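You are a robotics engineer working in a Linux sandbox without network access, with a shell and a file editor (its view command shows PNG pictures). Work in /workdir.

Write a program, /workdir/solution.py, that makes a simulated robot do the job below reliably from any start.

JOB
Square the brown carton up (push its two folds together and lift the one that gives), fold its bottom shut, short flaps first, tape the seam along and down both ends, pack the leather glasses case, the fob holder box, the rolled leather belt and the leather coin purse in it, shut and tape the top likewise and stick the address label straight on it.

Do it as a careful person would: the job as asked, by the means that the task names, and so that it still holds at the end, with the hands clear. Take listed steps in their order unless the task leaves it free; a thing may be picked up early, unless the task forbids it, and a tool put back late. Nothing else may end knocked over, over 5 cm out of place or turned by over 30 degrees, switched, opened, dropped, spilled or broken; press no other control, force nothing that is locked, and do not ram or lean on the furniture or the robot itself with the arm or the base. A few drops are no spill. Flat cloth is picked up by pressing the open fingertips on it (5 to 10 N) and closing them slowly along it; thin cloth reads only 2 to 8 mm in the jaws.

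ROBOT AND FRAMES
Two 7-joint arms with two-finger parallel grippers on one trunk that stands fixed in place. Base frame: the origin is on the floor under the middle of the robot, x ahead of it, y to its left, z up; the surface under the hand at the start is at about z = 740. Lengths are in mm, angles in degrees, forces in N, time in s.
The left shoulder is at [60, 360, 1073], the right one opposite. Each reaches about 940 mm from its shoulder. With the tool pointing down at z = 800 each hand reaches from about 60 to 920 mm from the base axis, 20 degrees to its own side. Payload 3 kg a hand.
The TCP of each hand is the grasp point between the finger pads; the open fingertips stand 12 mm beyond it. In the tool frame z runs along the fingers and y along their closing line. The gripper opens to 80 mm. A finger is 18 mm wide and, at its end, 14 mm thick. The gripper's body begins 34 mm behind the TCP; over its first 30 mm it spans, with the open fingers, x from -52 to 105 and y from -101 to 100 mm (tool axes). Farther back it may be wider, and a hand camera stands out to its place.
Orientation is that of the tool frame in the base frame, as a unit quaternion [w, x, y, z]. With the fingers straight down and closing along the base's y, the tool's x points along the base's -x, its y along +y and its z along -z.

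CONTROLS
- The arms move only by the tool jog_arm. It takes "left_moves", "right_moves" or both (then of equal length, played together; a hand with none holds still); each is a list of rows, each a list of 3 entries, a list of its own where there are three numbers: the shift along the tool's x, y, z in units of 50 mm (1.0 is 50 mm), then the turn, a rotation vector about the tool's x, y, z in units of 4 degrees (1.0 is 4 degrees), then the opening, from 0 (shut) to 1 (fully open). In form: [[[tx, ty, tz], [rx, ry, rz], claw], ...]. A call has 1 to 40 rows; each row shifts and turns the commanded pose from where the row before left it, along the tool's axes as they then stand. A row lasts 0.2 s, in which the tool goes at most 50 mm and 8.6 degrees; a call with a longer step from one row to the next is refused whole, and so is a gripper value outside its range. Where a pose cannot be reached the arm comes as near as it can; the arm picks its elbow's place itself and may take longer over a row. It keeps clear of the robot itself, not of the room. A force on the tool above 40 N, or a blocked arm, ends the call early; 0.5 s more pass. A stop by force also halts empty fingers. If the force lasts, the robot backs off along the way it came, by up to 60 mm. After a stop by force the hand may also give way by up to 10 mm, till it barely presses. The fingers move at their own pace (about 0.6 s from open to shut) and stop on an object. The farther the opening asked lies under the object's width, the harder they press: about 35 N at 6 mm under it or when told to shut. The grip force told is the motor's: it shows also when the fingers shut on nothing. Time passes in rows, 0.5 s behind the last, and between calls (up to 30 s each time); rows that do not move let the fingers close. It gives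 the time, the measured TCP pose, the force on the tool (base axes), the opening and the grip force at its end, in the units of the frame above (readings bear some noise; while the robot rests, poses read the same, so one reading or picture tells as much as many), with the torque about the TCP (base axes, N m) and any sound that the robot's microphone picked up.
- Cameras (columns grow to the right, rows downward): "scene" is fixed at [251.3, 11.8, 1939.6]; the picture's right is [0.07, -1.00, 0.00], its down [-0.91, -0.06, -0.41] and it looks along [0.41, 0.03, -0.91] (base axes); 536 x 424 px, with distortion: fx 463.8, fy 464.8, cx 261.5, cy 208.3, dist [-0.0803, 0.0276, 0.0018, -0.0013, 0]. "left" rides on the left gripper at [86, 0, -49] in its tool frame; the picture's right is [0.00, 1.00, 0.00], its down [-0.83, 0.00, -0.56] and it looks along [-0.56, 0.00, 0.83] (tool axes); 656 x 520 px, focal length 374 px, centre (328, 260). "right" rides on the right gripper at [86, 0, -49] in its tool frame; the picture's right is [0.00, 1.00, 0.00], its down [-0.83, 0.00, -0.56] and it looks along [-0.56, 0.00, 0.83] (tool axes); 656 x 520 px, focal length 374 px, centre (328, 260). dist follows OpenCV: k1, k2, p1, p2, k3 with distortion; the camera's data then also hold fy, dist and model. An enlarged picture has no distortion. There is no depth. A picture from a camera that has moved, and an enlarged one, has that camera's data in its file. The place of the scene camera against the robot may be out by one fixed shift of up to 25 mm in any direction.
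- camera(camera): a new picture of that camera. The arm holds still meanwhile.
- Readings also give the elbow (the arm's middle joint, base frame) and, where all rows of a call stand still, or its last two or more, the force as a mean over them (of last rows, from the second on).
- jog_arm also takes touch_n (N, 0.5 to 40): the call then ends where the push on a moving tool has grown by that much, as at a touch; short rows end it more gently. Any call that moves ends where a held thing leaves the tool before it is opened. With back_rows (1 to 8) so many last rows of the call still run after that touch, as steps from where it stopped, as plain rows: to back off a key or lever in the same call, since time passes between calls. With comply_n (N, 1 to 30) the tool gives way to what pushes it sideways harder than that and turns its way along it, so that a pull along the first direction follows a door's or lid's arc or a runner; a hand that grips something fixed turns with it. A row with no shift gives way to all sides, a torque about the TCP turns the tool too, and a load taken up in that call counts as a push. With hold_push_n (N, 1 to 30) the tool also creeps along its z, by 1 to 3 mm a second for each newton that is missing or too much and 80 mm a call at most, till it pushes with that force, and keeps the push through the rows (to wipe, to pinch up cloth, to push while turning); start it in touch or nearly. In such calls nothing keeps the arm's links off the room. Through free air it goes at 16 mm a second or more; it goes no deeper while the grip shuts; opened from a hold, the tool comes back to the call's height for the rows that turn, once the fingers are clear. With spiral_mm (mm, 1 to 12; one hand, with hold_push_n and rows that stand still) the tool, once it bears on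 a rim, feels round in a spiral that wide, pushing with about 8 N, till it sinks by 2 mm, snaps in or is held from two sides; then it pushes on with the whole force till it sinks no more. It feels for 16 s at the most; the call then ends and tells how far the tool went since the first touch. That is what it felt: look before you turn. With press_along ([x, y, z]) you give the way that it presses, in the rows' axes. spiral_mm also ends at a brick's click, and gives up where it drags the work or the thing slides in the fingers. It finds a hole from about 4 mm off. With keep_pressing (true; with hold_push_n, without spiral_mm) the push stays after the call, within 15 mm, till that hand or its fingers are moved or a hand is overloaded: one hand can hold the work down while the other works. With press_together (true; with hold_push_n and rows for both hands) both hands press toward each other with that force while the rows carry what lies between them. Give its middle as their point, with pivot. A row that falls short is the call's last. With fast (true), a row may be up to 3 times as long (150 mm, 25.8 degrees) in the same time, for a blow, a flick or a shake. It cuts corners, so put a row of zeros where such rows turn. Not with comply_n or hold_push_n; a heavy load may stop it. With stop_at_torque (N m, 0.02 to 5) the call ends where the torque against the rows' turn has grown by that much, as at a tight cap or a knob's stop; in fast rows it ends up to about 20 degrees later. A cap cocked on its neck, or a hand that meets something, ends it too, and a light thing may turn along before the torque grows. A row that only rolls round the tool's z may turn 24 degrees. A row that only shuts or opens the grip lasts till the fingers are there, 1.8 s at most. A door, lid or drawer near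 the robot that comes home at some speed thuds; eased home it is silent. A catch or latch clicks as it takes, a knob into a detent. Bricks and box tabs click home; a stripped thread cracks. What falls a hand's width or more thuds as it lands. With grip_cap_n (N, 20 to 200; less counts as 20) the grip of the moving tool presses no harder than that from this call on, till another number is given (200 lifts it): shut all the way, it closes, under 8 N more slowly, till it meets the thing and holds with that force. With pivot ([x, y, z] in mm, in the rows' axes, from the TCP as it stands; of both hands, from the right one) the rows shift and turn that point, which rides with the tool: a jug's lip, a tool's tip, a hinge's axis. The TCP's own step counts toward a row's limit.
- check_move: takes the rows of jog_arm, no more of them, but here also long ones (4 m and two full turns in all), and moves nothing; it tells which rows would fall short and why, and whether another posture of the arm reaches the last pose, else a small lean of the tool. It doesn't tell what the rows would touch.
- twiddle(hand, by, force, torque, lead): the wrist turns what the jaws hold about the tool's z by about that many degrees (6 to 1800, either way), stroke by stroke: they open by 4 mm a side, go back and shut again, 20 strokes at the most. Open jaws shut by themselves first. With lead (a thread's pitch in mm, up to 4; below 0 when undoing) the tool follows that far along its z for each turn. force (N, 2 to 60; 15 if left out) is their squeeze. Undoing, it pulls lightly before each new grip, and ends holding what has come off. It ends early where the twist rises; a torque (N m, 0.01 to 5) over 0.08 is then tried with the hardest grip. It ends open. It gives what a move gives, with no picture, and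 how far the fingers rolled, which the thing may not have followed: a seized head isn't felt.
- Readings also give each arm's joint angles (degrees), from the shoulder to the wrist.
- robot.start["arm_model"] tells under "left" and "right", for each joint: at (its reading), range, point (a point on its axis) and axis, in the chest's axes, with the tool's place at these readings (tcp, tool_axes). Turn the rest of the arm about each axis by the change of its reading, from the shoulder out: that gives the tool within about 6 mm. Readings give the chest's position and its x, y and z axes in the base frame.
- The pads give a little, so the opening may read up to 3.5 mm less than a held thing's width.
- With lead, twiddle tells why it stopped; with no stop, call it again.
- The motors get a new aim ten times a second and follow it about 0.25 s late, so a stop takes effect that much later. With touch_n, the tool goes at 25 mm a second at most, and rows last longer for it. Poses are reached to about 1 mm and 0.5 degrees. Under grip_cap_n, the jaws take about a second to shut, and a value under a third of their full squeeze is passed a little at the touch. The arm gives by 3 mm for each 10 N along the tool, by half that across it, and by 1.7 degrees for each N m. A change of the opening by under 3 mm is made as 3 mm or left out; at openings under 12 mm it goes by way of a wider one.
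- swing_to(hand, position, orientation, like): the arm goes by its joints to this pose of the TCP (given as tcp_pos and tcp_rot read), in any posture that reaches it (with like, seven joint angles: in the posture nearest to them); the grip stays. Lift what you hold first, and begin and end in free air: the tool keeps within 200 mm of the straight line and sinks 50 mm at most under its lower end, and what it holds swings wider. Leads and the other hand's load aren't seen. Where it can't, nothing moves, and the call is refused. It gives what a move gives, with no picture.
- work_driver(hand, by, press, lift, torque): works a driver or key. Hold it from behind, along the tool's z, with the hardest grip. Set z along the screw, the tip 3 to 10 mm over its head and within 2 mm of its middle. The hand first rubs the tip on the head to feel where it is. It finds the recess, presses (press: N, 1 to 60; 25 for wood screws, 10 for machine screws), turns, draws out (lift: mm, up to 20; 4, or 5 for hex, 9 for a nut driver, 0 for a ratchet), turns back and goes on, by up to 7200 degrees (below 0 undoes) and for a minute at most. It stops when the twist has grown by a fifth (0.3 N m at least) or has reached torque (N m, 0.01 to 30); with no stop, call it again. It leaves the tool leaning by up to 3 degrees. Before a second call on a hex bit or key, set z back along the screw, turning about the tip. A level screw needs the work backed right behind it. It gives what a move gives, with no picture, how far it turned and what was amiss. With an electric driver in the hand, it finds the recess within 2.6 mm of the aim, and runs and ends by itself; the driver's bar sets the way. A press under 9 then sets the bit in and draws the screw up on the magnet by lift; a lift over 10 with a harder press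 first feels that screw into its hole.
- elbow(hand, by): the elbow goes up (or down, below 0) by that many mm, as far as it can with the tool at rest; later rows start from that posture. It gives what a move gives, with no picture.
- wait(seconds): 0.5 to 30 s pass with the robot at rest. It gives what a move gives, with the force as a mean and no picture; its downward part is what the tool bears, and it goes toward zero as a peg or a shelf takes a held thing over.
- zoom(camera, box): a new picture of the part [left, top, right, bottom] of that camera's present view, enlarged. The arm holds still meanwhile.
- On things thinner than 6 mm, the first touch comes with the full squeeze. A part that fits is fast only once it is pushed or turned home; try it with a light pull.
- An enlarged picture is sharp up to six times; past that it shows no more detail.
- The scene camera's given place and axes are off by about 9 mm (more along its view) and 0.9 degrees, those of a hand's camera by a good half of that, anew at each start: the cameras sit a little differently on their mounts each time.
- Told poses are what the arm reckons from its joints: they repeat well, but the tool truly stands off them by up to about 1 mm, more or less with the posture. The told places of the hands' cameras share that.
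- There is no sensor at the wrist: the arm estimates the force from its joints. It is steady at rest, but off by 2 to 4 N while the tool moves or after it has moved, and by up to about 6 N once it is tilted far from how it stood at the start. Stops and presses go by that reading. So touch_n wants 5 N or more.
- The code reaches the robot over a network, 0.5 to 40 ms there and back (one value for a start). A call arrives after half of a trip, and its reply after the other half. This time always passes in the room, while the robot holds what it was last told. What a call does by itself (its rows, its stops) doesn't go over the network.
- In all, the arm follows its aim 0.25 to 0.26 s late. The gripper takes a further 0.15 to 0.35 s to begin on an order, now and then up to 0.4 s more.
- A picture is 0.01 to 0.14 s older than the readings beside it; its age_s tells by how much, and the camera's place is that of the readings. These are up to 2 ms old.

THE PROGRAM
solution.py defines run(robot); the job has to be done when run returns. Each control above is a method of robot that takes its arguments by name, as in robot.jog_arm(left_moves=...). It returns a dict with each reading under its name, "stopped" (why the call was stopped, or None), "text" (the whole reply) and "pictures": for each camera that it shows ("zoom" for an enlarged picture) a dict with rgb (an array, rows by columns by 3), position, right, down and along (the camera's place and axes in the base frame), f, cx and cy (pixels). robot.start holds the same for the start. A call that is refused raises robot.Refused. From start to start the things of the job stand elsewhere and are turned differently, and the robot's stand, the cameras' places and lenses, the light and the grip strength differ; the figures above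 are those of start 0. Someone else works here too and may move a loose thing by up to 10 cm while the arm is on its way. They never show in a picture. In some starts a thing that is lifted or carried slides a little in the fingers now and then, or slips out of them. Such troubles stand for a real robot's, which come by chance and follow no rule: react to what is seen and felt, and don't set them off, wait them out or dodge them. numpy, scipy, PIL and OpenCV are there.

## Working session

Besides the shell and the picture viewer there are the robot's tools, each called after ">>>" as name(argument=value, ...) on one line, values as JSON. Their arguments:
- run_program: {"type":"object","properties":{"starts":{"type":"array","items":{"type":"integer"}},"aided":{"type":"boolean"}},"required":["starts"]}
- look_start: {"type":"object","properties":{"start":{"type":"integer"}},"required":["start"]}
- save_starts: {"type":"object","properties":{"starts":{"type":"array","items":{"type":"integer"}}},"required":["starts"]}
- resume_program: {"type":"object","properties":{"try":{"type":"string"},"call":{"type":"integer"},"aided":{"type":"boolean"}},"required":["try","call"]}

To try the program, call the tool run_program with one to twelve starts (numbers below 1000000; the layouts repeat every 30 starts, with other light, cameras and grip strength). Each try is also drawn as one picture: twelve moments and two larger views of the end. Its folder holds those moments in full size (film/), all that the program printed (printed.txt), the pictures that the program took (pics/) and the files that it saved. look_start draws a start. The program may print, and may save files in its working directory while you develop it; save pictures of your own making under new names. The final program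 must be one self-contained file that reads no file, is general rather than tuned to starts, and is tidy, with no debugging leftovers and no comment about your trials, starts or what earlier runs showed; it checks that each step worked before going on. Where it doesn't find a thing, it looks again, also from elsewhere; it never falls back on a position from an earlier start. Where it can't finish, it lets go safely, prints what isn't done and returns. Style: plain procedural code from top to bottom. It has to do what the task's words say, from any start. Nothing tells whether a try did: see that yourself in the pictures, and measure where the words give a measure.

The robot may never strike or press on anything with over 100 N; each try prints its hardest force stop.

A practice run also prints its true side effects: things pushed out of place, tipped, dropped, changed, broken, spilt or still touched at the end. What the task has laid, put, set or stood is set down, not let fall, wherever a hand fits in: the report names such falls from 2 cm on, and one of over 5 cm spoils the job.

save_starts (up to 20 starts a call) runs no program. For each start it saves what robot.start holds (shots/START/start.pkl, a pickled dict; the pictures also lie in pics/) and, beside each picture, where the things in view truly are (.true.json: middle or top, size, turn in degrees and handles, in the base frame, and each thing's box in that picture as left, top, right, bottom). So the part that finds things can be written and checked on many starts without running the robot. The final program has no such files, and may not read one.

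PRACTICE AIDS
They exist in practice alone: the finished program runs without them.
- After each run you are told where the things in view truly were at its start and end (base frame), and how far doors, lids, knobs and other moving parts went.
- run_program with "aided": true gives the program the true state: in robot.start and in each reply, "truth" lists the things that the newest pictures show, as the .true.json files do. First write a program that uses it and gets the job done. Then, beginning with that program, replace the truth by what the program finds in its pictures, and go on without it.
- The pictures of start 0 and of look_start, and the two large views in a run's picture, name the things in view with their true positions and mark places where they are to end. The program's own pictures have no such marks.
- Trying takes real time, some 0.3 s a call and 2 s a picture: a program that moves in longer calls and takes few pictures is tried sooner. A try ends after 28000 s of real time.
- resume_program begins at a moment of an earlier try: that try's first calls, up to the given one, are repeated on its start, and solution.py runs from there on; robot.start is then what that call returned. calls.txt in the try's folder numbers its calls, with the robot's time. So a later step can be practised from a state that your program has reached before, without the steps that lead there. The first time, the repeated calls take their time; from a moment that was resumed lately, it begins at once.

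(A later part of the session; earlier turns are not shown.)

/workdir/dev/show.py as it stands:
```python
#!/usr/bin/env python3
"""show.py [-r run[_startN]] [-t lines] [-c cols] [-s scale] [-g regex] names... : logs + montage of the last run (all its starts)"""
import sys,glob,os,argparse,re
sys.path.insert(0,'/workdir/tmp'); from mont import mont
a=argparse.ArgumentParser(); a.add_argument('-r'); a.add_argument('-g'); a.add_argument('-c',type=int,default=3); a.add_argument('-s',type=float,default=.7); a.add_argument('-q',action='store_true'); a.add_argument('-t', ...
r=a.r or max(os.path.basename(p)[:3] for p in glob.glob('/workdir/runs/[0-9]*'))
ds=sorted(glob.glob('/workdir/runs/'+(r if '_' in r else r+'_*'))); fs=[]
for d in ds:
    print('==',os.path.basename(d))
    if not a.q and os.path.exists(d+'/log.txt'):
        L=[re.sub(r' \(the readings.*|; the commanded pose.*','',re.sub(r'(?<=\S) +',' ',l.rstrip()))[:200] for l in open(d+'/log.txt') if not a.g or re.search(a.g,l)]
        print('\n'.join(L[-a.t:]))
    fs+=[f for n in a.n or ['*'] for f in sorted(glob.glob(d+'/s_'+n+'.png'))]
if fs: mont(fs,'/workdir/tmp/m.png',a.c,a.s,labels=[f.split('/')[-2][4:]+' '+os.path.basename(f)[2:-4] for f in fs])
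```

>>> run_program(starts=[10,12,14,15,16,17,18,19,20,21], aided=true)

```text
start 10: the program ran to its end; ended at 1135 s after 482 calls; force stops 0; side effects: none; picture: runs/115_start10/film.png
truly, at the start (base frame, mm): brown carton middle [686.0, 79.0, 742.0], turned -73.0 degrees; leather glasses case middle [831.0, 347.0, 761.0], turned -91.0 degrees; brown carton inside top [645.0, 67.0, 813.0], turned -73.0 degrees; fob holder box middle [736.0, 343.0, 763.0], turned -84.0 degrees; rolled leather belt middle [639.0, 390.0, 760.0], turned 122.0 degrees; leather coin purse middle [647.0, 290.0, 757.0], turned 0.0 degrees; address label middle [734.0, -407.0, 815.0], turned -94.0 degrees; brown carton back bottom flap middle [647.0, -79.0, 751.0], turned to 0.0 degrees (shut 90.0, open 0.0); red tape gun middle [715.0, -243.0, 769.0], turned -5.0 degrees; brown carton back wall middle [727.0, -54.0, 751.0], turned to 178.0 degrees (shut 90.0, open 0.0); brown carton front bottom flap middle [606.0, 54.0, 742.0], turned to 0.0 degrees (shut 90.0, open 0.0); brown carton left bottom flap middle [600.0, 84.0, 748.0], turned to 0.0 degrees (shut 90.0, open 0.0); order board middle [736.0, 343.0, 743.0], turned -88.0 degrees; brown carton back top flap middle [807.0, -29.0, 751.0], turned to 0.0 degrees (shut 90.0, open 0.0); brown carton left wall middle [677.0, 108.0, 748.0], turned to 2.0 degrees (shut 90.0, open 0.0); label feeder middle [760.0, -409.0, 777.0], turned -94.0 degrees
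truly, at the end (base frame, mm): brown carton middle [645.0, 37.0, 790.0], turned 0.0 degrees; address label middle [661.0, -3.0, 840.0], turned -89.0 degrees; brown carton back top flap middle [652.0, -71.0, 838.0], turned to 90.2 degrees (shut 90.0, open 0.0); brown carton front top flap middle [645.0, 1.0, 838.0], turned to 90.3 degrees (shut 90.0, open 0.0); order board middle [736.0, 343.0, 743.0], turned -88.0 degrees; brown carton left top flap middle [583.0, -34.0, 834.0], turned to 89.9 degrees (shut 90.0, open 0.0); brown carton back wall middle [653.0, -107.0, 790.0], turned to 92.7 degrees (shut 90.0, open 0.0); brown carton right top flap middle [715.0, -36.0, 834.0], turned to 89.9 degrees (shut 90.0, open 0.0); red tape gun middle [719.0, -243.0, 769.0], turned -5.0 degrees; brown carton left wall middle [547.0, -36.0, 790.0], turned to 87.3 degrees (shut 90.0, open 0.0); brown carton right wall middle [751.0, -34.0, 790.0], turned to 87.3 degrees (shut 90.0, open 0.0); label feeder middle [760.0, -409.0, 777.0], turned -94.0 degrees
truly, parts that move: brown carton back bottom flap turns from 90 (shut) to 0 (open) degrees: 0 at the start, -6.7 to 90.3 on the way, 90 at the end; brown carton back wall turns from 90 (shut) to 0 (open) degrees: 178 at the start, 45 to 178 on the way, 92.7 at the end; brown carton front bottom flap turns from 90 (shut) to 0 (open) degrees: 0 at the start, -5.4 to 90.3 on the way, 90 at the end; brown carton left bottom flap turns from 90 (shut) to 0 (open) degrees: 0 at the start, 0 to 118.9 on the way, 89.7 at the end; brown carton back top flap turns from 90 (shut) to 0 (open) degrees: 0 at the start, -114.3 to 90.3 on the way, 90.2 at the end; brown carton left wall turns from 90 (shut) to 0 (open) degrees: 2 at the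 start, 2 to 135 on the way, 87.3 at the end; brown carton left top flap turns from 90 (shut) to 0 (open) degrees: 0 at the start, 0 to 107.5 on the way, 89.9 at the end; brown carton front top flap turns from 90 (shut) to 0 (open) degrees: 0 at the start, -114.2 to 90.3 on the way, 90.3 at the end
While trying to tape the bottom: stopped in row 8 (right hand): the held thing left the tool; the commanded pose is now the measured one
While trying to pack the fob holder box: stopped in row 6 (left hand): the held thing left the tool; the commanded pose is now the measured one
The carton is packed, taped and labelled.

start 12: the program ran to its end; ended at 1034 s after 410 calls; force stops 0; side effects: none; picture: runs/115_start12/film.png
truly, at the start (base frame, mm): brown carton middle [700.0, 85.0, 742.0], turned -75.0 degrees; leather glasses case middle [822.0, 331.0, 761.0], turned -91.0 degrees; brown carton inside top [659.0, 75.0, 813.0], turned -75.0 degrees; fob holder box middle [727.0, 327.0, 763.0], turned -84.0 degrees; rolled leather belt middle [630.0, 373.0, 760.0], turned 122.0 degrees; leather coin purse middle [637.0, 273.0, 757.0], turned 0.0 degrees; address label middle [757.0, -415.0, 815.0], turned -84.0 degrees; brown carton back bottom flap middle [654.0, -71.0, 751.0], turned to 0.0 degrees (shut 90.0, open 0.0); brown carton front bottom flap middle [619.0, 64.0, 742.0], turned to 0.0 degrees (shut 90.0, open 0.0); brown carton left bottom flap middle [615.0, 94.0, 748.0], turned to 0.0 degrees (shut 90.0, open 0.0); brown carton back wall middle [735.0, -50.0, 751.0], turned to 178.0 degrees (shut 90.0, open 0.0); red tape gun middle [717.0, -247.0, 769.0], turned -1.0 degrees; brown carton left wall middle [693.0, 114.0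, 748.0], turned to 2.0 degrees (shut 90.0, open 0.0); order board middle [727.0, 327.0, 743.0], turned -88.0 degrees; brown carton back top flap middle [816.0, -29.0, 751.0], turned to 0.0 degrees (shut 90.0, open 0.0)
truly, at the end (base frame, mm): brown carton middle [646.0, 37.0, 790.0], turned 1.0 degrees; address label middle [657.0, -9.0, 840.0], turned -89.0 degrees; brown carton back top flap middle [653.0, -71.0, 838.0], turned to 90.2 degrees (shut 90.0, open 0.0); brown carton front top flap middle [646.0, 1.0, 838.0], turned to 90.3 degrees (shut 90.0, open 0.0); order board middle [727.0, 327.0, 743.0], turned -88.0 degrees; brown carton left top flap middle [584.0, -34.0, 834.0], turned to 89.9 degrees (shut 90.0, open 0.0); brown carton back wall middle [654.0, -107.0, 790.0], turned to 92.7 degrees (shut 90.0, open 0.0); brown carton right top flap middle [716.0, -35.0, 834.0], turned to 89.9 degrees (shut 90.0, open 0.0); red tape gun middle [720.0, -247.0, 769.0], turned -2.0 degrees; brown carton left wall middle [548.0, -36.0, 790.0], turned to 87.3 degrees (shut 90.0, open 0.0); brown carton right wall middle [752.0, -33.0, 790.0], turned to 87.3 degrees (shut 90.0, open 0.0); label feeder middle [783.0, -413.0, 777.0], turned -83.0 degrees
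truly, parts that move: brown carton back bottom flap turns from 90 (shut) to 0 (open) degrees: 0 at the start, -6.7 to 90.3 on the way, 90 at the end; brown carton front bottom flap turns from 90 (shut) to 0 (open) degrees: 0 at the start, -4.8 to 90.3 on the way, 90 at the end; brown carton left bottom flap turns from 90 (shut) to 0 (open) degrees: 0 at the start, 0 to 118.5 on the way, 89.7 at the end; brown carton back wall turns from 90 (shut) to 0 (open) degrees: 178 at the start, 45 to 178 on the way, 92.7 at the end; brown carton left wall turns from 90 (shut) to 0 (open) degrees: 2 at the start, 2 to 135 on the way, 87.3 at the end; brown carton back top flap turns from 90 (shut) to 0 (open) degrees: 0 at the start, -113.7 to 90.3 on the way, 90.2 at the end; brown carton left top flap turns from 90 (shut) to 0 (open) degrees: 0 at the start, 0 to 107.4 on the way, 89.9 at the end; brown carton front top flap turns from 90 (shut) to 0 (open) degrees: 0 at the start, -112.9 to 90.3 on the way, 90.3 at the end
The carton is packed, taped and labelled.

start 14: the program ran to its end; ended at 1046 s after 414 calls; force stops 0; side effects: none; picture: runs/115_start14/film.png
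truly, at the start (base frame, mm): brown carton middle [700.0, 99.0, 742.0], turned -110.0 degrees; leather glasses case middle [831.0, 327.0, 761.0], turned -94.0 degrees; brown carton inside top [661.0, 114.0, 813.0], turned -110.0 degrees; fob holder box middle [736.0, 329.0, 763.0], turned -87.0 degrees; rolled leather belt middle [642.0, 382.0, 760.0], turned 119.0 degrees; leather coin purse middle [643.0, 282.0, 757.0], turned -3.0 degrees; address label middle [791.0, -421.0, 815.0], turned -87.0 degrees; brown carton back bottom flap middle [573.0, -3.0, 751.0], turned to 0.0 degrees (shut 90.0, open 0.0); brown carton back wall middle [651.0, -32.0, 751.0], turned to 178.0 degrees (shut 90.0, open 0.0); brown carton front bottom flap middle [622.0, 128.0, 742.0], turned to 0.0 degrees (shut 90.0, open 0.0); brown carton back top flap middle [730.0, -62.0, 751.0], turned to 0.0 degrees (shut 90.0, open 0.0); brown carton left bottom flap middle [636.0, 155.0, 748.0], turned to 0.0 degrees (shut 90.0, open 0.0); brown carton left wall middle [711.0, 127.0, 748.0], turned to 2.0 degrees (shut 90.0, open 0.0); order board middle [736.0, 329.0, 743.0], turned -91.0 degrees; red tape gun middle [718.0, -246.0, 769.0], turned -2.0 degrees; brown carton front top flap middle [779.0, 70.0, 742.0], turned to 0.0 degrees (shut 90.0, open 0.0)
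truly, at the end (base frame, mm): brown carton middle [649.0, 35.0, 790.0], turned 0.0 degrees; address label middle [654.0, -10.0, 840.0], turned -91.0 degrees; brown carton back top flap middle [656.0, -72.0, 838.0], turned to 90.2 degrees (shut 90.0, open 0.0); brown carton front top flap middle [649.0, 0.0, 838.0], turned to 90.3 degrees (shut 90.0, open 0.0); order board middle [736.0, 329.0, 743.0], turned -91.0 degrees; brown carton left top flap middle [586.0, -35.0, 834.0], turned to 89.9 degrees (shut 90.0, open 0.0); brown carton back wall middle [656.0, -108.0, 790.0], turned to 92.7 degrees (shut 90.0, open 0.0); brown carton right top flap middle [719.0, -38.0, 834.0], turned to 89.9 degrees (shut 90.0, open 0.0); red tape gun middle [722.0, -247.0, 769.0], turned -2.0 degrees; brown carton left wall middle [551.0, -36.0, 790.0], turned to 87.3 degrees (shut 90.0, open 0.0); brown carton right wall middle [755.0, -36.0, 790.0], turned to 87.3 degrees (shut 90.0, open 0.0); label feeder middle [817.0, -420.0, 777.0], turned -87.0 degrees
truly, parts that move: brown carton back bottom flap turns from 90 (shut) to 0 (open) degrees: 0 at the start, -6.2 to 90.3 on the way, 90 at the end; brown carton back wall turns from 90 (shut) to 0 (open) degrees: 178 at the start, 45 to 178 on the way, 92.7 at the end; brown carton front bottom flap turns from 90 (shut) to 0 (open) degrees: 0 at the start, -5.9 to 90.3 on the way, 90 at the end; brown carton back top flap turns from 90 (shut) to 0 (open) degrees: 0 at the start, -113.4 to 90.3 on the way, 90.2 at the end; brown carton left bottom flap turns from 90 (shut) to 0 (open) degrees: 0 at the start, 0 to 118.8 on the way, 89.7 at the end; brown carton left wall turns from 90 (shut) to 0 (open) degrees: 2 at the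 start, 2 to 135 on the way, 87.3 at the end; brown carton front top flap turns from 90 (shut) to 0 (open) degrees: 0 at the start, -113.9 to 90.3 on the way, 90.3 at the end; brown carton left top flap turns from 90 (shut) to 0 (open) degrees: 0 at the start, -0.1 to 107.4 on the way, 89.9 at the end
The carton is packed, taped and labelled.

start 15: the program ran to its end; ended at 1025 s after 414 calls; force stops 0; side effects: none; picture: runs/115_start15/film.png
truly, at the start (base frame, mm): brown carton middle [692.0, 87.0, 742.0], turned -82.0 degrees; leather glasses case middle [829.0, 335.0, 761.0], turned -93.0 degrees; brown carton inside top [650.0, 81.0, 813.0], turned -82.0 degrees; fob holder box middle [734.0, 336.0, 763.0], turned -86.0 degrees; rolled leather belt middle [639.0, 386.0, 760.0], turned 120.0 degrees; leather coin purse middle [641.0, 286.0, 757.0], turned -2.0 degrees; address label middle [800.0, -422.0, 815.0], turned -111.0 degrees; brown carton back bottom flap middle [627.0, -63.0, 751.0], turned to 0.0 degrees (shut 90.0, open 0.0); brown carton right bottom flap middle [635.0, -92.0, 744.0], turned to -0.0 degrees (shut 90.0, open 0.0); brown carton front bottom flap middle [609.0, 76.0, 742.0], turned to 0.0 degrees (shut 90.0, open 0.0); brown carton left bottom flap middle [609.0, 106.0, 748.0], turned to 0.0 degrees (shut 90.0, open 0.0); brown carton back wall middle [710.0, -52.0, 751.0], turned to 178.0 degrees (shut 90.0, open 0.0); brown carton left wall middle [688.0, 117.0, 748.0], turned to 2.0 degrees (shut 90.0, open 0.0); order board middle [734.0, 336.0, 743.0], turned -90.0 degrees; red tape gun middle [720.0, -244.0, 769.0], turned -4.0 degrees; brown carton back top flap middle [793.0, -41.0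, 751.0], turned to 0.0 degrees (shut 90.0, open 0.0)
truly, at the end (base frame, mm): brown carton middle [645.0, 33.0, 790.0], turned 0.0 degrees; address label middle [655.0, -11.0, 840.0], turned -90.0 degrees; brown carton back top flap middle [652.0, -75.0, 838.0], turned to 90.2 degrees (shut 90.0, open 0.0); brown carton front top flap middle [645.0, -3.0, 838.0], turned to 90.3 degrees (shut 90.0, open 0.0); order board middle [734.0, 336.0, 743.0], turned -90.0 degrees; brown carton left top flap middle [582.0, -38.0, 834.0], turned to 89.9 degrees (shut 90.0, open 0.0); brown carton back wall middle [652.0, -111.0, 790.0], turned to 92.7 degrees (shut 90.0, open 0.0); brown carton right top flap middle [714.0, -40.0, 834.0], turned to 89.9 degrees (shut 90.0, open 0.0); red tape gun middle [722.0, -244.0, 769.0], turned -4.0 degrees; brown carton left wall middle [546.0, -40.0, 790.0], turned to 87.3 degrees (shut 90.0, open 0.0); brown carton right wall middle [750.0, -39.0, 790.0], turned to 87.3 degrees (shut 90.0, open 0.0); label feeder middle [823.0, -431.0, 777.0], turned -111.0 degrees
truly, parts that move: brown carton back bottom flap turns from 90 (shut) to 0 (open) degrees: 0 at the start, -6.7 to 90.3 on the way, 90 at the end; brown carton right bottom flap turns from 90 (shut) to 0 (open) degrees: -0 at the start, -0 to 118 on the way, 89.7 at the end; brown carton front bottom flap turns from 90 (shut) to 0 (open) degrees: 0 at the start, -5.7 to 90.3 on the way, 90 at the end; brown carton left bottom flap turns from 90 (shut) to 0 (open) degrees: 0 at the start, 0 to 119.5 on the way, 89.7 at the end; brown carton back wall turns from 90 (shut) to 0 (open) degrees: 178 at the start, 45 to 178 on the way, 92.7 at the end; brown carton left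 wall turns from 90 (shut) to 0 (open) degrees: 2 at the start, 2 to 135 on the way, 87.3 at the end; brown carton back top flap turns from 90 (shut) to 0 (open) degrees: 0 at the start, -115.1 to 90.3 on the way, 90.2 at the end; brown carton left top flap turns from 90 (shut) to 0 (open) degrees: 0 at the start, -0.3 to 107.5 on the way, 89.9 at the end
The carton is packed, taped and labelled.

start 16: the program ran to its end; ended at 1061 s after 427 calls; force stops 0; side effects: none; picture: runs/115_start16/film.png
truly, at the start (base frame, mm): brown carton middle [707.0, 90.0, 742.0], turned -110.0 degrees; leather glasses case middle [825.0, 335.0, 761.0], turned -93.0 degrees; brown carton inside top [667.0, 104.0, 813.0], turned -110.0 degrees; fob holder box middle [730.0, 335.0, 763.0], turned -86.0 degrees; rolled leather belt middle [635.0, 385.0, 760.0], turned 120.0 degrees; leather coin purse middle [638.0, 285.0, 757.0], turned -2.0 degrees; address label middle [745.0, -397.0, 815.0], turned -115.0 degrees; order board middle [730.0, 335.0, 743.0], turned -90.0 degrees; brown carton left bottom flap middle [642.0, 145.0, 748.0], turned to 0.0 degrees (shut 90.0, open 0.0); brown carton front bottom flap middle [628.0, 118.0, 742.0], turned to 0.0 degrees (shut 90.0, open 0.0); brown carton right bottom flap middle [574.0, -43.0, 744.0], turned to -0.0 degrees (shut 90.0, open 0.0); brown carton back bottom flap middle [581.0, -14.0, 751.0], turned to 0.0 degrees (shut 90.0, open 0.0); brown carton right wall middle [650.0, -70.0, 744.0], turned to 2.0 degrees (shut 90.0, open 0.0); brown carton back wall middle [660.0, -42.0, 751.0], turned to 178.0 degrees (shut 90.0, open 0.0); brown carton left wall middle [717.0, 118.0, 748.0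], turned to 2.0 degrees (shut 90.0, open 0.0); brown carton right top flap middle [725.0, -97.0, 744.0], turned to -0.0 degrees (shut 90.0, open 0.0)
truly, at the end (base frame, mm): brown carton middle [649.0, 35.0, 790.0], turned 0.0 degrees; address label middle [653.0, -6.0, 840.0], turned -90.0 degrees; brown carton back top flap middle [655.0, -72.0, 838.0], turned to 90.2 degrees (shut 90.0, open 0.0); brown carton front top flap middle [649.0, 0.0, 838.0], turned to 90.3 degrees (shut 90.0, open 0.0); order board middle [730.0, 335.0, 743.0], turned -90.0 degrees; brown carton left top flap middle [586.0, -35.0, 834.0], turned to 89.9 degrees (shut 90.0, open 0.0); brown carton back wall middle [655.0, -108.0, 790.0], turned to 92.7 degrees (shut 90.0, open 0.0); brown carton right top flap middle [718.0, -38.0, 834.0], turned to 89.9 degrees (shut 90.0, open 0.0); red tape gun middle [742.0, -249.0, 769.0], turned 0.0 degrees; brown carton left wall middle [550.0, -37.0, 790.0], turned to 87.3 degrees (shut 90.0, open 0.0); brown carton right wall middle [754.0, -36.0, 790.0], turned to 87.3 degrees (shut 90.0, open 0.0); label feeder middle [768.0, -408.0, 777.0], turned -115.0 degrees
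truly, parts that move: brown carton left bottom flap turns from 90 (shut) to 0 (open) degrees: 0 at the start, 0 to 120.7 on the way, 89.7 at the end; brown carton front bottom flap turns from 90 (shut) to 0 (open) degrees: 0 at the start, -4.2 to 90.4 on the way, 90 at the end; brown carton right bottom flap turns from 90 (shut) to 0 (open) degrees: -0 at the start, -0 to 116.9 on the way, 89.7 at the end; brown carton back bottom flap turns from 90 (shut) to 0 (open) degrees: 0 at the start, -7.1 to 90.3 on the way, 90 at the end; brown carton right wall turns from 90 (shut) to 0 (open) degrees: 2 at the start, 2 to 135 on the way, 87.3 at the end; brown carton back wall turns from 90 (shut) to 0 (open) degrees: 178 at the start, 45 to 178 on the way, 92.7 at the end; brown carton left wall turns from 90 (shut) to 0 (open) degrees: 2 at the start, 2 to 135 on the way, 87.3 at the end; brown carton right top flap turns from 90 (shut) to 0 (open) degrees: -0 at the start, -1.5 to 94.8 on the way, 89.9 at the end
The carton is packed, taped and labelled.

start 17: the program ran to its end; ended at 1124 s after 473 calls; force stops 0; side effects: none; picture: runs/115_start17/film.png
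truly, at the start (base frame, mm): brown carton middle [730.0, 102.0, 742.0], turned -107.0 degrees; leather glasses case middle [825.0, 349.0, 761.0], turned -92.0 degrees; brown carton inside top [689.0, 114.0, 813.0], turned -107.0 degrees; fob holder box middle [730.0, 347.0, 763.0], turned -85.0 degrees; rolled leather belt middle [634.0, 395.0, 760.0], turned 121.0 degrees; leather coin purse middle [639.0, 295.0, 757.0], turned -1.0 degrees; address label middle [753.0, -390.0, 815.0], turned -95.0 degrees; order board middle [730.0, 347.0, 743.0], turned -89.0 degrees; brown carton back bottom flap middle [609.0, -8.0, 751.0], turned to 0.0 degrees (shut 90.0, open 0.0); brown carton left bottom flap middle [662.0, 154.0, 748.0], turned to 0.0 degrees (shut 90.0, open 0.0); brown carton back wall middle [690.0, -32.0, 751.0], turned to 178.0 degrees (shut 90.0, open 0.0); brown carton front bottom flap middle [649.0, 126.0, 742.0], turned to 0.0 degrees (shut 90.0, open 0.0); brown carton left wall middle [738.0, 131.0, 748.0], turned to 2.0 degrees (shut 90.0, open 0.0); brown carton back top flap middle [770.0, -56.0, 751.0], turned to 0.0 degrees (shut 90.0, open 0.0); red tape gun middle [740.0, -250.0, 769.0], turned 0.0 degrees; brown carton left top flap middle [815.0, 108.0, 748.0], turned to 0.0 degrees (shut 90.0, open 0.0)
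truly, at the end (base frame, mm): brown carton middle [642.0, 34.0, 790.0], turned 0.0 degrees; address label middle [650.0, -9.0, 840.0], turned -90.0 degrees; brown carton back top flap middle [648.0, -73.0, 838.0], turned to 90.2 degrees (shut 90.0, open 0.0); brown carton front top flap middle [642.0, -1.0, 838.0], turned to 90.3 degrees (shut 90.0, open 0.0); brown carton left top flap middle [579.0, -36.0, 834.0], turned to 89.9 degrees (shut 90.0, open 0.0); order board middle [730.0, 347.0, 743.0], turned -89.0 degrees; brown carton back wall middle [648.0, -109.0, 790.0], turned to 92.7 degrees (shut 90.0, open 0.0); brown carton right top flap middle [711.0, -39.0, 834.0], turned to 89.9 degrees (shut 90.0, open 0.0); red tape gun middle [736.0, -251.0, 769.0], turned 0.0 degrees; brown carton left wall middle [543.0, -37.0, 790.0], turned to 87.3 degrees (shut 90.0, open 0.0); brown carton right wall middle [747.0, -38.0, 790.0], turned to 87.3 degrees (shut 90.0, open 0.0); label feeder middle [779.0, -392.0, 777.0], turned -95.0 degrees
truly, parts that move: brown carton back bottom flap turns from 90 (shut) to 0 (open) degrees: 0 at the start, -7.1 to 90.3 on the way, 90 at the end; brown carton left bottom flap turns from 90 (shut) to 0 (open) degrees: 0 at the start, 0 to 122.4 on the way, 89.7 at the end; brown carton back wall turns from 90 (shut) to 0 (open) degrees: 178 at the start, 45 to 178 on the way, 92.7 at the end; brown carton front bottom flap turns from 90 (shut) to 0 (open) degrees: 0 at the start, -4.5 to 90.3 on the way, 90 at the end; brown carton left wall turns from 90 (shut) to 0 (open) degrees: 2 at the start, 2 to 135 on the way, 87.3 at the end; brown carton back top flap turns from 90 (shut) to 0 (open) degrees: 0 at the start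, -115.3 to 90.3 on the way, 90.2 at the end; brown carton left top flap turns from 90 (shut) to 0 (open) degrees: 0 at the start, -0.1 to 107.5 on the way, 89.9 at the end; brown carton front top flap turns from 90 (shut) to 0 (open) degrees: 0 at the start, -114.4 to 90.3 on the way, 90.3 at the end
While trying to tape the bottom: the hand met something on its way to the tape gun
While trying to tape the bottom: the hand met something on its way to the tape gun
While trying to tape the bottom: the hand met something on its way to the tape gun
The carton is packed, taped and labelled.

start 18: the program ran to its end; ended at 1066 s after 423 calls; force stops 0; side effects: none; picture: runs/115_start18/film.png
truly, at the start (base frame, mm): brown carton middle [676.0, 76.0, 742.0], turned -97.0 degrees; leather glasses case middle [828.0, 339.0, 761.0], turned -85.0 degrees; brown carton inside top [634.0, 81.0, 813.0], turned -97.0 degrees; fob holder box middle [734.0, 325.0, 763.0], turned -78.0 degrees; rolled leather belt middle [633.0, 361.0, 760.0], turned 128.0 degrees; leather coin purse middle [650.0, 263.0, 757.0], turned 6.0 degrees; address label middle [790.0, -430.0, 815.0], turned -71.0 degrees; order board middle [734.0, 325.0, 743.0], turned -82.0 degrees; brown carton back bottom flap middle [577.0, -53.0, 751.0], turned to 0.0 degrees (shut 90.0, open 0.0); brown carton back wall middle [660.0, -63.0, 751.0], turned to 178.0 degrees (shut 90.0, open 0.0); brown carton left bottom flap middle [600.0, 115.0, 748.0], turned to 0.0 degrees (shut 90.0, open 0.0); red tape gun middle [714.0, -246.0, 769.0], turned 7.0 degrees; brown carton left wall middle [680.0, 106.0, 748.0], turned to 2.0 degrees (shut 90.0, open 0.0); brown carton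 front bottom flap middle [593.0, 86.0, 742.0], turned to 0.0 degrees (shut 90.0, open 0.0); brown carton back top flap middle [743.0, -73.0, 751.0], turned to 0.0 degrees (shut 90.0, open 0.0); brown carton left top flap middle [759.0, 97.0, 748.0], turned to 0.0 degrees (shut 90.0, open 0.0)
truly, at the end (base frame, mm): brown carton middle [642.0, 36.0, 790.0], turned 0.0 degrees; address label middle [651.0, -10.0, 840.0], turned -89.0 degrees; brown carton back top flap middle [649.0, -72.0, 838.0], turned to 90.2 degrees (shut 90.0, open 0.0); brown carton front top flap middle [642.0, 0.0, 838.0], turned to 90.3 degrees (shut 90.0, open 0.0); order board middle [734.0, 325.0, 743.0], turned -82.0 degrees; brown carton left top flap middle [579.0, -35.0, 834.0], turned to 89.9 degrees (shut 90.0, open 0.0); brown carton back wall middle [649.0, -108.0, 790.0], turned to 92.7 degrees (shut 90.0, open 0.0); brown carton right top flap middle [712.0, -38.0, 834.0], turned to 89.9 degrees (shut 90.0, open 0.0); red tape gun middle [717.0, -251.0, 769.0], turned 5.0 degrees; brown carton left wall middle [544.0, -36.0, 790.0], turned to 87.3 degrees (shut 90.0, open 0.0); brown carton right wall middle [747.0, -36.0, 790.0], turned to 87.3 degrees (shut 90.0, open 0.0); label feeder middle [814.0, -422.0, 777.0], turned -71.0 degrees
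truly, parts that move: brown carton back bottom flap turns from 90 (shut) to 0 (open) degrees: 0 at the start, -7.4 to 90.3 on the way, 90 at the end; brown carton back wall turns from 90 (shut) to 0 (open) degrees: 178 at the start, 45 to 178 on the way, 92.7 at the end; brown carton left bottom flap turns from 90 (shut) to 0 (open) degrees: 0 at the start, 0 to 120.1 on the way, 89.7 at the end; brown carton left wall turns from 90 (shut) to 0 (open) degrees: 2 at the start, 2 to 135 on the way, 87.3 at the end; brown carton front bottom flap turns from 90 (shut) to 0 (open) degrees: 0 at the start, -5.6 to 90.3 on the way, 90 at the end; brown carton back top flap turns from 90 (shut) to 0 (open) degrees: 0 at the start, -114.6 to 90.3 on the way, 90.2 at the end; brown carton left top flap turns from 90 (shut) to 0 (open) degrees: 0 at the start, 0 to 107.4 on the way, 89.9 at the end; brown carton front top flap turns from 90 (shut) to 0 (open) degrees: 0 at the start, -113.4 to 90.3 on the way, 90.3 at the end
The carton is packed, taped and labelled.

start 19: the program ran to its end; ended at 1401 s after 564 calls; force stops 0; side effects: none; picture: runs/115_start19/film.png
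truly, at the start (base frame, mm): brown carton middle [728.0, 50.0, 742.0], turned -124.0 degrees; leather glasses case middle [834.0, 346.0, 761.0], turned -93.0 degrees; brown carton inside top [693.0, 73.0, 813.0], turned -124.0 degrees; fob holder box middle [739.0, 346.0, 763.0], turned -86.0 degrees; rolled leather belt middle [644.0, 395.0, 760.0], turned 120.0 degrees; leather coin purse middle [647.0, 295.0, 757.0], turned -2.0 degrees; address label middle [797.0, -409.0, 815.0], turned -80.0 degrees; brown carton right bottom flap middle [567.0, -47.0, 744.0], turned to -0.0 degrees (shut 90.0, open 0.0); brown carton back bottom flap middle [580.0, -20.0, 751.0], turned to 0.0 degrees (shut 90.0, open 0.0); brown carton right wall middle [633.0, -92.0, 744.0], turned to 2.0 degrees (shut 90.0, open 0.0); order board middle [739.0, 346.0, 743.0], turned -90.0 degrees; brown carton back wall middle [650.0, -67.0, 751.0], turned to 178.0 degrees (shut 90.0, open 0.0)
truly, at the end (base frame, mm): brown carton middle [646.0, 36.0, 790.0], turned 0.0 degrees; address label middle [655.0, -4.0, 840.0], turned -91.0 degrees; brown carton back top flap middle [652.0, -72.0, 838.0], turned to 90.2 degrees (shut 90.0, open 0.0); brown carton front top flap middle [646.0, 0.0, 838.0], turned to 90.3 degrees (shut 90.0, open 0.0); order board middle [739.0, 346.0, 743.0], turned -90.0 degrees; brown carton left top flap middle [583.0, -34.0, 834.0], turned to 89.9 degrees (shut 90.0, open 0.0); brown carton back wall middle [652.0, -107.0, 790.0], turned to 92.7 degrees (shut 90.0, open 0.0); brown carton right top flap middle [715.0, -37.0, 834.0], turned to 89.9 degrees (shut 90.0, open 0.0); red tape gun middle [743.0, -250.0, 769.0], turned 0.0 degrees; brown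 carton left wall middle [547.0, -35.0, 790.0], turned to 87.3 degrees (shut 90.0, open 0.0); brown carton right wall middle [751.0, -36.0, 790.0], turned to 87.3 degrees (shut 90.0, open 0.0); label feeder middle [823.0, -405.0, 777.0], turned -80.0 degrees
truly, parts that move: brown carton right bottom flap turns from 90 (shut) to 0 (open) degrees: -0 at the start, -0 to 117.7 on the way, 89.7 at the end; brown carton back bottom flap turns from 90 (shut) to 0 (open) degrees: 0 at the start, -6.1 to 90.3 on the way, 90 at the end; brown carton right wall turns from 90 (shut) to 0 (open) degrees: 2 at the start, 2 to 135 on the way, 87.3 at the end; brown carton back wall turns from 90 (shut) to 0 (open) degrees: 178 at the start, 45 to 178 on the way, 92.7 at the end; brown carton left bottom flap turns from 90 (shut) to 0 (open) degrees: 0 at the start, 0 to 117 on the way, 89.7 at the end; brown carton front bottom flap turns from 90 (shut) to 0 (open) degrees: 0 at the start, -5.5 to 90.3 on the way, 90 at the end; brown carton left wall turns from 90 (shut) to 0 (open) degrees: 2 at the start, 2 to 135 on the way, 87.3 at the end; brown carton left top flap turns from 90 (shut) to 0 (open) degrees: 0 at the start, -0.1 to 107.5 on the way, 89.9 at the end
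The carton is packed, taped and labelled.

start 20: the program ran to its end; ended at 1057 s after 427 calls; force stops 0; side effects: none; picture: runs/115_start20/film.png
truly, at the start (base frame, mm): brown carton middle [708.0, 79.0, 742.0], turned -83.0 degrees; leather glasses case middle [820.0, 317.0, 761.0], turned -95.0 degrees; brown carton inside top [667.0, 74.0, 813.0], turned -83.0 degrees; fob holder box middle [726.0, 321.0, 763.0], turned -88.0 degrees; rolled leather belt middle [632.0, 374.0, 760.0], turned 118.0 degrees; leather coin purse middle [632.0, 274.0, 757.0], turned -4.0 degrees; address label middle [755.0, -413.0, 815.0], turned -112.0 degrees; red tape gun middle [715.0, -258.0, 769.0], turned 3.0 degrees; brown carton back bottom flap middle [642.0, -70.0, 751.0], turned to 0.0 degrees (shut 90.0, open 0.0); brown carton back wall middle [725.0, -60.0, 751.0], turned to 178.0 degrees (shut 90.0, open 0.0); brown carton back top flap middle [808.0, -49.0, 751.0], turned to 0.0 degrees (shut 90.0, open 0.0); label feeder middle [779.0, -423.0, 777.0], turned -112.0 degrees; brown carton front bottom flap middle [625.0, 69.0, 742.0], turned to 0.0 degrees (shut 90.0, open 0.0); brown carton left bottom flap middle [625.0, 100.0, 748.0], turned to 0.0 degrees (shut 90.0, open 0.0); brown carton left wall middle [705.0, 109.0, 748.0], turned to 2.0 degrees (shut 90.0, open 0.0); order board middle [726.0, 321.0, 743.0], turned -92.0 degrees
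truly, at the end (base frame, mm): brown carton middle [643.0, 34.0, 790.0], turned 1.0 degrees; address label middle [645.0, -9.0, 840.0], turned -89.0 degrees; brown carton back top flap middle [650.0, -74.0, 838.0], turned to 90.2 degrees (shut 90.0, open 0.0); brown carton front top flap middle [643.0, -1.0, 838.0], turned to 90.3 degrees (shut 90.0, open 0.0); order board middle [726.0, 321.0, 743.0], turned -92.0 degrees; brown carton left top flap middle [580.0, -37.0, 834.0], turned to 89.9 degrees (shut 90.0, open 0.0); brown carton back wall middle [651.0, -109.0, 790.0], turned to 92.7 degrees (shut 90.0, open 0.0); brown carton right top flap middle [713.0, -38.0, 834.0], turned to 89.9 degrees (shut 90.0, open 0.0); red tape gun middle [717.0, -259.0, 769.0], turned 3.0 degrees; brown carton left wall middle [545.0, -39.0, 790.0], turned to 87.3 degrees (shut 90.0, open 0.0); brown carton right wall middle [748.0, -37.0, 790.0], turned to 87.3 degrees (shut 90.0, open 0.0); label feeder middle [779.0, -423.0, 777.0], turned -112.0 degrees
truly, parts that move: brown carton back bottom flap turns from 90 (shut) to 0 (open) degrees: 0 at the start, -7.1 to 90.3 on the way, 90 at the end; brown carton back wall turns from 90 (shut) to 0 (open) degrees: 178 at the start, 45 to 178 on the way, 92.7 at the end; brown carton back top flap turns from 90 (shut) to 0 (open) degrees: 0 at the start, -114.1 to 90.3 on the way, 90.2 at the end; brown carton front bottom flap turns from 90 (shut) to 0 (open) degrees: 0 at the start, -5.5 to 90.3 on the way, 90 at the end; brown carton left bottom flap turns from 90 (shut) to 0 (open) degrees: 0 at the start, 0 to 119.6 on the way, 89.7 at the end; brown carton left wall turns from 90 (shut) to 0 (open) degrees: 2 at the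 start, 2 to 135 on the way, 87.3 at the end; brown carton left top flap turns from 90 (shut) to 0 (open) degrees: 0 at the start, -0.1 to 107.4 on the way, 89.9 at the end; brown carton front top flap turns from 90 (shut) to 0 (open) degrees: 0 at the start, -114.2 to 90.3 on the way, 90.3 at the end
The carton is packed, taped and labelled.

start 21: the program ran to its end; ended at 1079 s after 433 calls; force stops 0; side effects: none; picture: runs/115_start21/film.png
truly, at the start (base frame, mm): brown carton middle [706.0, 65.0, 742.0], turned -80.0 degrees; leather glasses case middle [826.0, 341.0, 761.0], turned -93.0 degrees; brown carton inside top [665.0, 58.0, 813.0], turned -80.0 degrees; fob holder box middle [731.0, 341.0, 763.0], turned -86.0 degrees; rolled leather belt middle [636.0, 390.0, 760.0], turned 120.0 degrees; leather coin purse middle [639.0, 290.0, 757.0], turned -2.0 degrees; address label middle [740.0, -457.0, 815.0], turned -64.0 degrees; brown carton back bottom flap middle [649.0, -87.0, 751.0], turned to 0.0 degrees (shut 90.0, open 0.0); brown carton right bottom flap middle [658.0, -116.0, 744.0], turned to -0.0 degrees (shut 90.0, open 0.0); brown carton front bottom flap middle [624.0, 50.0, 742.0], turned to 0.0 degrees (shut 90.0, open 0.0); brown carton left bottom flap middle [622.0, 81.0, 748.0], turned to 0.0 degrees (shut 90.0, open 0.0); order board middle [731.0, 341.0, 743.0], turned -90.0 degrees; brown carton back wall middle [731.0, -72.0, 751.0], turned to 178.0 degrees (shut 90.0, open 0.0); brown carton left wall middle [701.0, 95.0, 748.0], turned to 2.0 degrees (shut 90.0, open 0.0); red tape gun middle [725.0, -246.0, 769.0], turned 4.0 degrees; brown carton back top flap middle [814.0, -57.0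, 751.0], turned to 0.0 degrees (shut 90.0, open 0.0)
truly, at the end (base frame, mm): brown carton middle [641.0, 31.0, 790.0], turned 1.0 degrees; address label middle [656.0, -14.0, 840.0], turned -89.0 degrees; brown carton back top flap middle [650.0, -77.0, 838.0], turned to 90.2 degrees (shut 90.0, open 0.0); brown carton front top flap middle [642.0, -5.0, 838.0], turned to 90.3 degrees (shut 90.0, open 0.0); order board middle [731.0, 341.0, 743.0], turned -90.0 degrees; brown carton left top flap middle [580.0, -40.0, 834.0], turned to 89.9 degrees (shut 90.0, open 0.0); brown carton back wall middle [650.0, -112.0, 790.0], turned to 92.7 degrees (shut 90.0, open 0.0); brown carton right top flap middle [712.0, -41.0, 834.0], turned to 89.9 degrees (shut 90.0, open 0.0); red tape gun middle [727.0, -247.0, 769.0], turned 4.0 degrees; brown carton left wall middle [544.0, -42.0, 790.0], turned to 87.3 degrees (shut 90.0, open 0.0); brown carton right wall middle [748.0, -39.0, 790.0], turned to 87.3 degrees (shut 90.0, open 0.0); brown carton left bottom flap middle [580.0, -40.0, 745.0], turned to 89.7 degrees (shut 90.0, open 0.0); label feeder middle [763.0, -446.0, 777.0], turned -63.0 degrees
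truly, parts that move: brown carton back bottom flap turns from 90 (shut) to 0 (open) degrees: 0 at the start, -7.1 to 90.3 on the way, 90 at the end; brown carton right bottom flap turns from 90 (shut) to 0 (open) degrees: -0 at the start, -0 to 118.5 on the way, 89.7 at the end; brown carton front bottom flap turns from 90 (shut) to 0 (open) degrees: 0 at the start, -5.1 to 90.3 on the way, 90 at the end; brown carton left bottom flap turns from 90 (shut) to 0 (open) degrees: 0 at the start, 0 to 118.5 on the way, 89.7 at the end; brown carton back wall turns from 90 (shut) to 0 (open) degrees: 178 at the start, 45 to 178 on the way, 92.7 at the end; brown carton left wall turns from 90 (shut) to 0 (open) degrees: 2 at the start, 2 to 135 on the way, 87.3 at the end; brown carton back top flap turns from 90 (shut) to 0 (open) degrees: 0 at the start, -114 to 90.3 on the way, 90.2 at the end; brown carton left top flap turns from 90 (shut) to 0 (open) degrees: 0 at the start, -0.1 to 107.4 on the way, 89.9 at the end
The carton is packed, taped and labelled.
```

```bash
cd /workdir; python3 dev/show.py -t 14 -c 5 -s 0.55 -g 'RETRY|FAIL|slip|real|taped.*(False|True.* 2[0-9] )' 4end | cut -c1-150
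```

```text
== 115_start10
  FAIL pick_gun:1114 [ 26 29 -18 131 -16 -3 -146] [ 650.8 -256.9 828.8] F [-0.4 2.3 -0.5]
RETRY 140 While trying to tape the bottom: stopped in row 8 (right hand): the held thing left the tool
  slip 190 1698
  FAIL pack:1367 [ 0 48 13 81 -13 52 -67] [775.8 229.2 846.2] F [ 0.3 0.8 -0.4]
RETRY 279 While trying to pack the fob holder box: stopped in row 6 (left hand): the held thing left the tool
  slip 406 1688
real s 1205 robot s 1135 calls 482
== 115_start12
  slip 146 2460
  slip 338 2502
real s 1109 robot s 1034 calls 410
== 115_start14
  slip 146 3058
  slip 338 1315
real s 1127 robot s 1046 calls 414
== 115_start15
  slip 146 2259
  slip 338 2182
real s 1096 robot s 1025 calls 414
== 115_start16
  slip 159 1538
  slip 351 1282
real s 1172 robot s 1061 calls 427
== 115_start17
RETRY 137 While trying to tape the bottom: the hand met something on its way to the tape gun
RETRY 158 While trying to tape the bottom: the hand met something on its way to the tape gun
RETRY 179 While trying to tape the bottom: the hand met something on its way to the tape gun
  slip 209 2827
  slip 401 2258
real s 1185 robot s 1124 calls 473
== 115_start18
  slip 159 2026
  slip 351 1938
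real s 1139 robot s 1066 calls 423
== 115_start19
  slip 146 3152
  taped 176 False [72 69 68 69 71 73 73 72 72 77 69 66 65 0 1 0]
  slip 196 1463
  taped 226 False [71 70 68 69 72 74 73 74 70 79 69 68 66 0 0 0]
  slip 246 3035
  taped 276 False [73 70 68 70 71 73 74 75 72 79 70 69 69 0 1 1]
  slip 296 4818
  slip 488 2553
real s 1564 robot s 1401 calls 564
== 115_start20
  slip 159 2692
  slip 351 2564
real s 1150 robot s 1057 calls 427
== 115_start21
  slip 169 3776
  slip 361 4099
real s 1147 robot s 1079 calls 433
```

View /workdir/tmp/m.png

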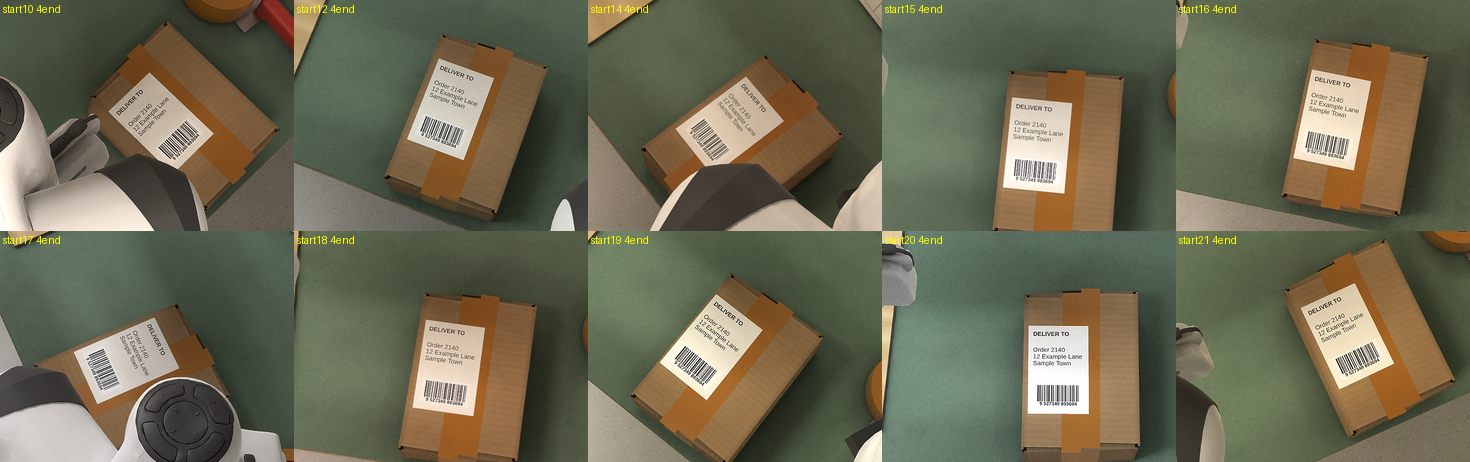

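```bash
cd /workdir; python3 dev/show.py -r 115_start17 -t 400 -c 3 -s 0.8 'retry*' | cut -c1-170 | awk '/fold the bottom shut/{f=1} f' | head -42; python3 dev/show.py -r 115_start19 -t 400 zzz | cut -c1-170 | awk '/fold the bottom shut/{f=1} f' | head -24
```

```text
STAGE 126 fold the bottom shut True
  see 131 tape gun [ 741.5 -250.6 -0.2] q1.8 err [ 1.5 -0.6 -0.2]
  see 133 tape gun [ 740.5 -250.4 0.1] q1.7 err [ 0.5 -0.4 0.1]
  see 135 tape gun [ 740.5 -250.3 0.2] q1.7 err [ 0.5 -0.3 0.2]
  ! 137 ["stopped in row 8 (right hand): touch
137 pick_gun:1110 r (699 -269 776) e(0 0 0) F(-2 1 -0) o56
RETRY 137 While trying to tape the bottom: the hand met something on its way to the tape gun
  ## 138 retry137 @653,36,859 y177.0 t90 bbf=52 bw=92 lbf=88
  see 147 standing [646 -37 -3 88 54 90 52 88] q1.7 err [-0.9 -0.8] yaw 0.4 ang 87 bb=52 fb=52 lb=88 rb=88
  see 152 tape gun [ 741.5 -250. 0.2] q1.8 err [ 1.5 -0. 0.2]
  see 154 tape gun [ 740.8 -250.3 -0. ] q1.7 err [ 0.8 -0.3 -0. ]
  see 156 tape gun [ 740.8 -250. 0.3] q1.7 err [ 0.8 -0. 0.3]
  ! 158 ["stopped in row 8 (right hand): touch
158 pick_gun:1110 r (700 -269 777) e(0 0 0) F(-5 0 1) o56
RETRY 158 While trying to tape the bottom: the hand met something on its way to the tape gun
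  ## 159 retry158 @653,36,859 y177.0 t90 bbf=52 bw=92 lbf=88
  see 168 standing [646 -37 -3 88 54 90 52 89] q1.7 err [-0.8 -0.8] yaw 0.4 ang 87 bb=52 fb=52 lb=88 rb=88
  see 173 tape gun [ 741.4 -249.9 0.3] q1.8 err [1.4 0.1 0.3]
  see 175 tape gun [ 740.9 -249.5 0.2] q1.7 err [0.9 0.5 0.2]
  see 177 tape gun [ 740.7 -250.3 0.3] q1.7 err [ 0.7 -0.3 0.3]
  ! 179 ["stopped in row 8 (right hand): touch
179 pick_gun:1110 r (700 -268 778) e(0 0 0) F(-0 2 -1) o56
RETRY 179 While trying to tape the bottom: the hand met something on its way to the tape gun
  ## 180 retry179 @653,36,859 y177.0 t90 bbf=52 bw=92 lbf=88
  see 189 standing [646 -37 -3 88 54 90 52 89] q1.7 err [-0.9 -0.5] yaw 0.3 ang 87 bb=52 fb=52 lb=88 rb=88
  see 194 tape gun [ 741.5 -250.5 -0. ] q1.8 err [ 1.5 -0.5 -0. ]
  see 196 tape gun [ 740.5 -250.2 0. ] q1.7 err [ 0.5 -0.2 0. ]
  see 198 tape gun [ 740.4 -250. 0.3] q1.7 err [0.4 0. 0.3]
200 pick_gun:1110 r (701 -269 773) e(-2 -1 4) F(-9 -3 8) o56
201 pick_gun:1112 r (701 -268 773) e(-1 -0 4) F(-8 2 10) o22
207 lay_tape:1167 l (583 -36 922) e(1 -2 9) F(-2 1 16) o15
  slip 209 2827
210 lay_tape:1174 r (784 -44 1045) e(2 -2 2) F(10 -2 -2) o22
211 lay_tape:1178 r (736 -43 1103) e(-1 -2 6) F(5 0 7) o22
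213 lay_tape:1181 l (639 25 924) e(0 -0 9) F(-4 2 19) o80
215 lay_tape:1182 r (458 -29 1079) e(-1 -1 3) F(2 -1 4) o22
216 lay_tape:1183 r (420 -26 1028) e(-4 0 -0) F(-8 0 -2) o22 [ 30 -14 6 155 133 44 -204]
217 lay_tape:1187 r (420 -26 1005) e(-4 -0 -0) F(-7 -1 -3) o22 [ 22 -11 14 155 135 48 -207]
  ! 218 ['heard: snap']
  ! 224 ["stopped in row 13 (right hand): touch
224 put_gun_back:1131 r (703 -267 773) e(0 0 0) F(-2 -1 -5) o22
  see 231 standing [647 -38 -2 87 88 90 83 90] q1.6 err [-0.1 -1.5] yaw 0.3 ang 87 bb=90 fb=90 lb=90 rb=90
STAGE 126 fold the bottom shut True
  see 131 tape gun [ 739.2 -249.5 -0.2] q1.8 err [-0.8 0.5 -0.2]
  see 133 tape gun [ 738.7 -250. -0.1] q1.8 err [-1.3 0. -0.1]
  see 135 tape gun [ 738.7 -250. 0.2] q1.8 err [-1.3 0. 0.2]
144 lay_tape:1167 l (584 -32 922) e(1 -1 9) F(-2 -0 17) o15
  slip 146 3152
147 lay_tape:1174 r (785 -47 1044) e(1 -2 2) F(3 -1 -4) o23
148 lay_tape:1178 r (738 -44 1102) e(-0 -2 5) F(-0 1 5) o22
150 lay_tape:1181 l (642 26 924) e(0 -0 9) F(-5 2 21) o80
153 lay_tape:1183 r (424 -20 1028) e(-2 -0 1) F(-5 -0 -2) o24 [ 30 -13 8 153 136 43 -206]
154 lay_tape:1187 r (424 -21 1014) e(-2 -1 0) F(-4 0 -3) o24 [ 24 -11 13 154 137 45 -207]
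  ! 155 ['heard: snap']
  ! 161 ["stopped in row 14 (right hand): touch
161 put_gun_back:1131 r (700 -268 769) e(0 0 0) F(-1 -2 -0) o22
164 withdraw:260 r (654 -269 1060) e(4 -1 0) F(0 -1 1) o80
  see 168 standing [648 -35 -4 87 90 90 84 90] q1.6 err [ 0.8 -0.3] yaw 0.4 ang 87 bb=90 fb=90 lb=90 rb=90
  taped 176 False [72 69 68 69 71 73 73 72 72 77 69 66 65 0 1 0]
  see 181 tape gun [ 742.2 -249.8 0.6] q1.8 err [0.2 0.2 0.6]
  see 183 tape gun [ 741.8 -250.4 0.4] q1.7 err [-0.2 -0.4 0.4]
  see 185 tape gun [ 741.6 -250.1 0.6] q1.8 err [-0.4 -0.1 0.6]
194 lay_tape:1167 l (585 -32 922) e(1 -1 9) F(-2 1 17) o16
  slip 196 1463
198 lay_tape:1178 r (738 -42 1102) e(-1 -1 5) F(0 0 8) o22
200 lay_tape:1181 l (641 26 924) e(-0 -0 9) F(-5 1 21) o80
```

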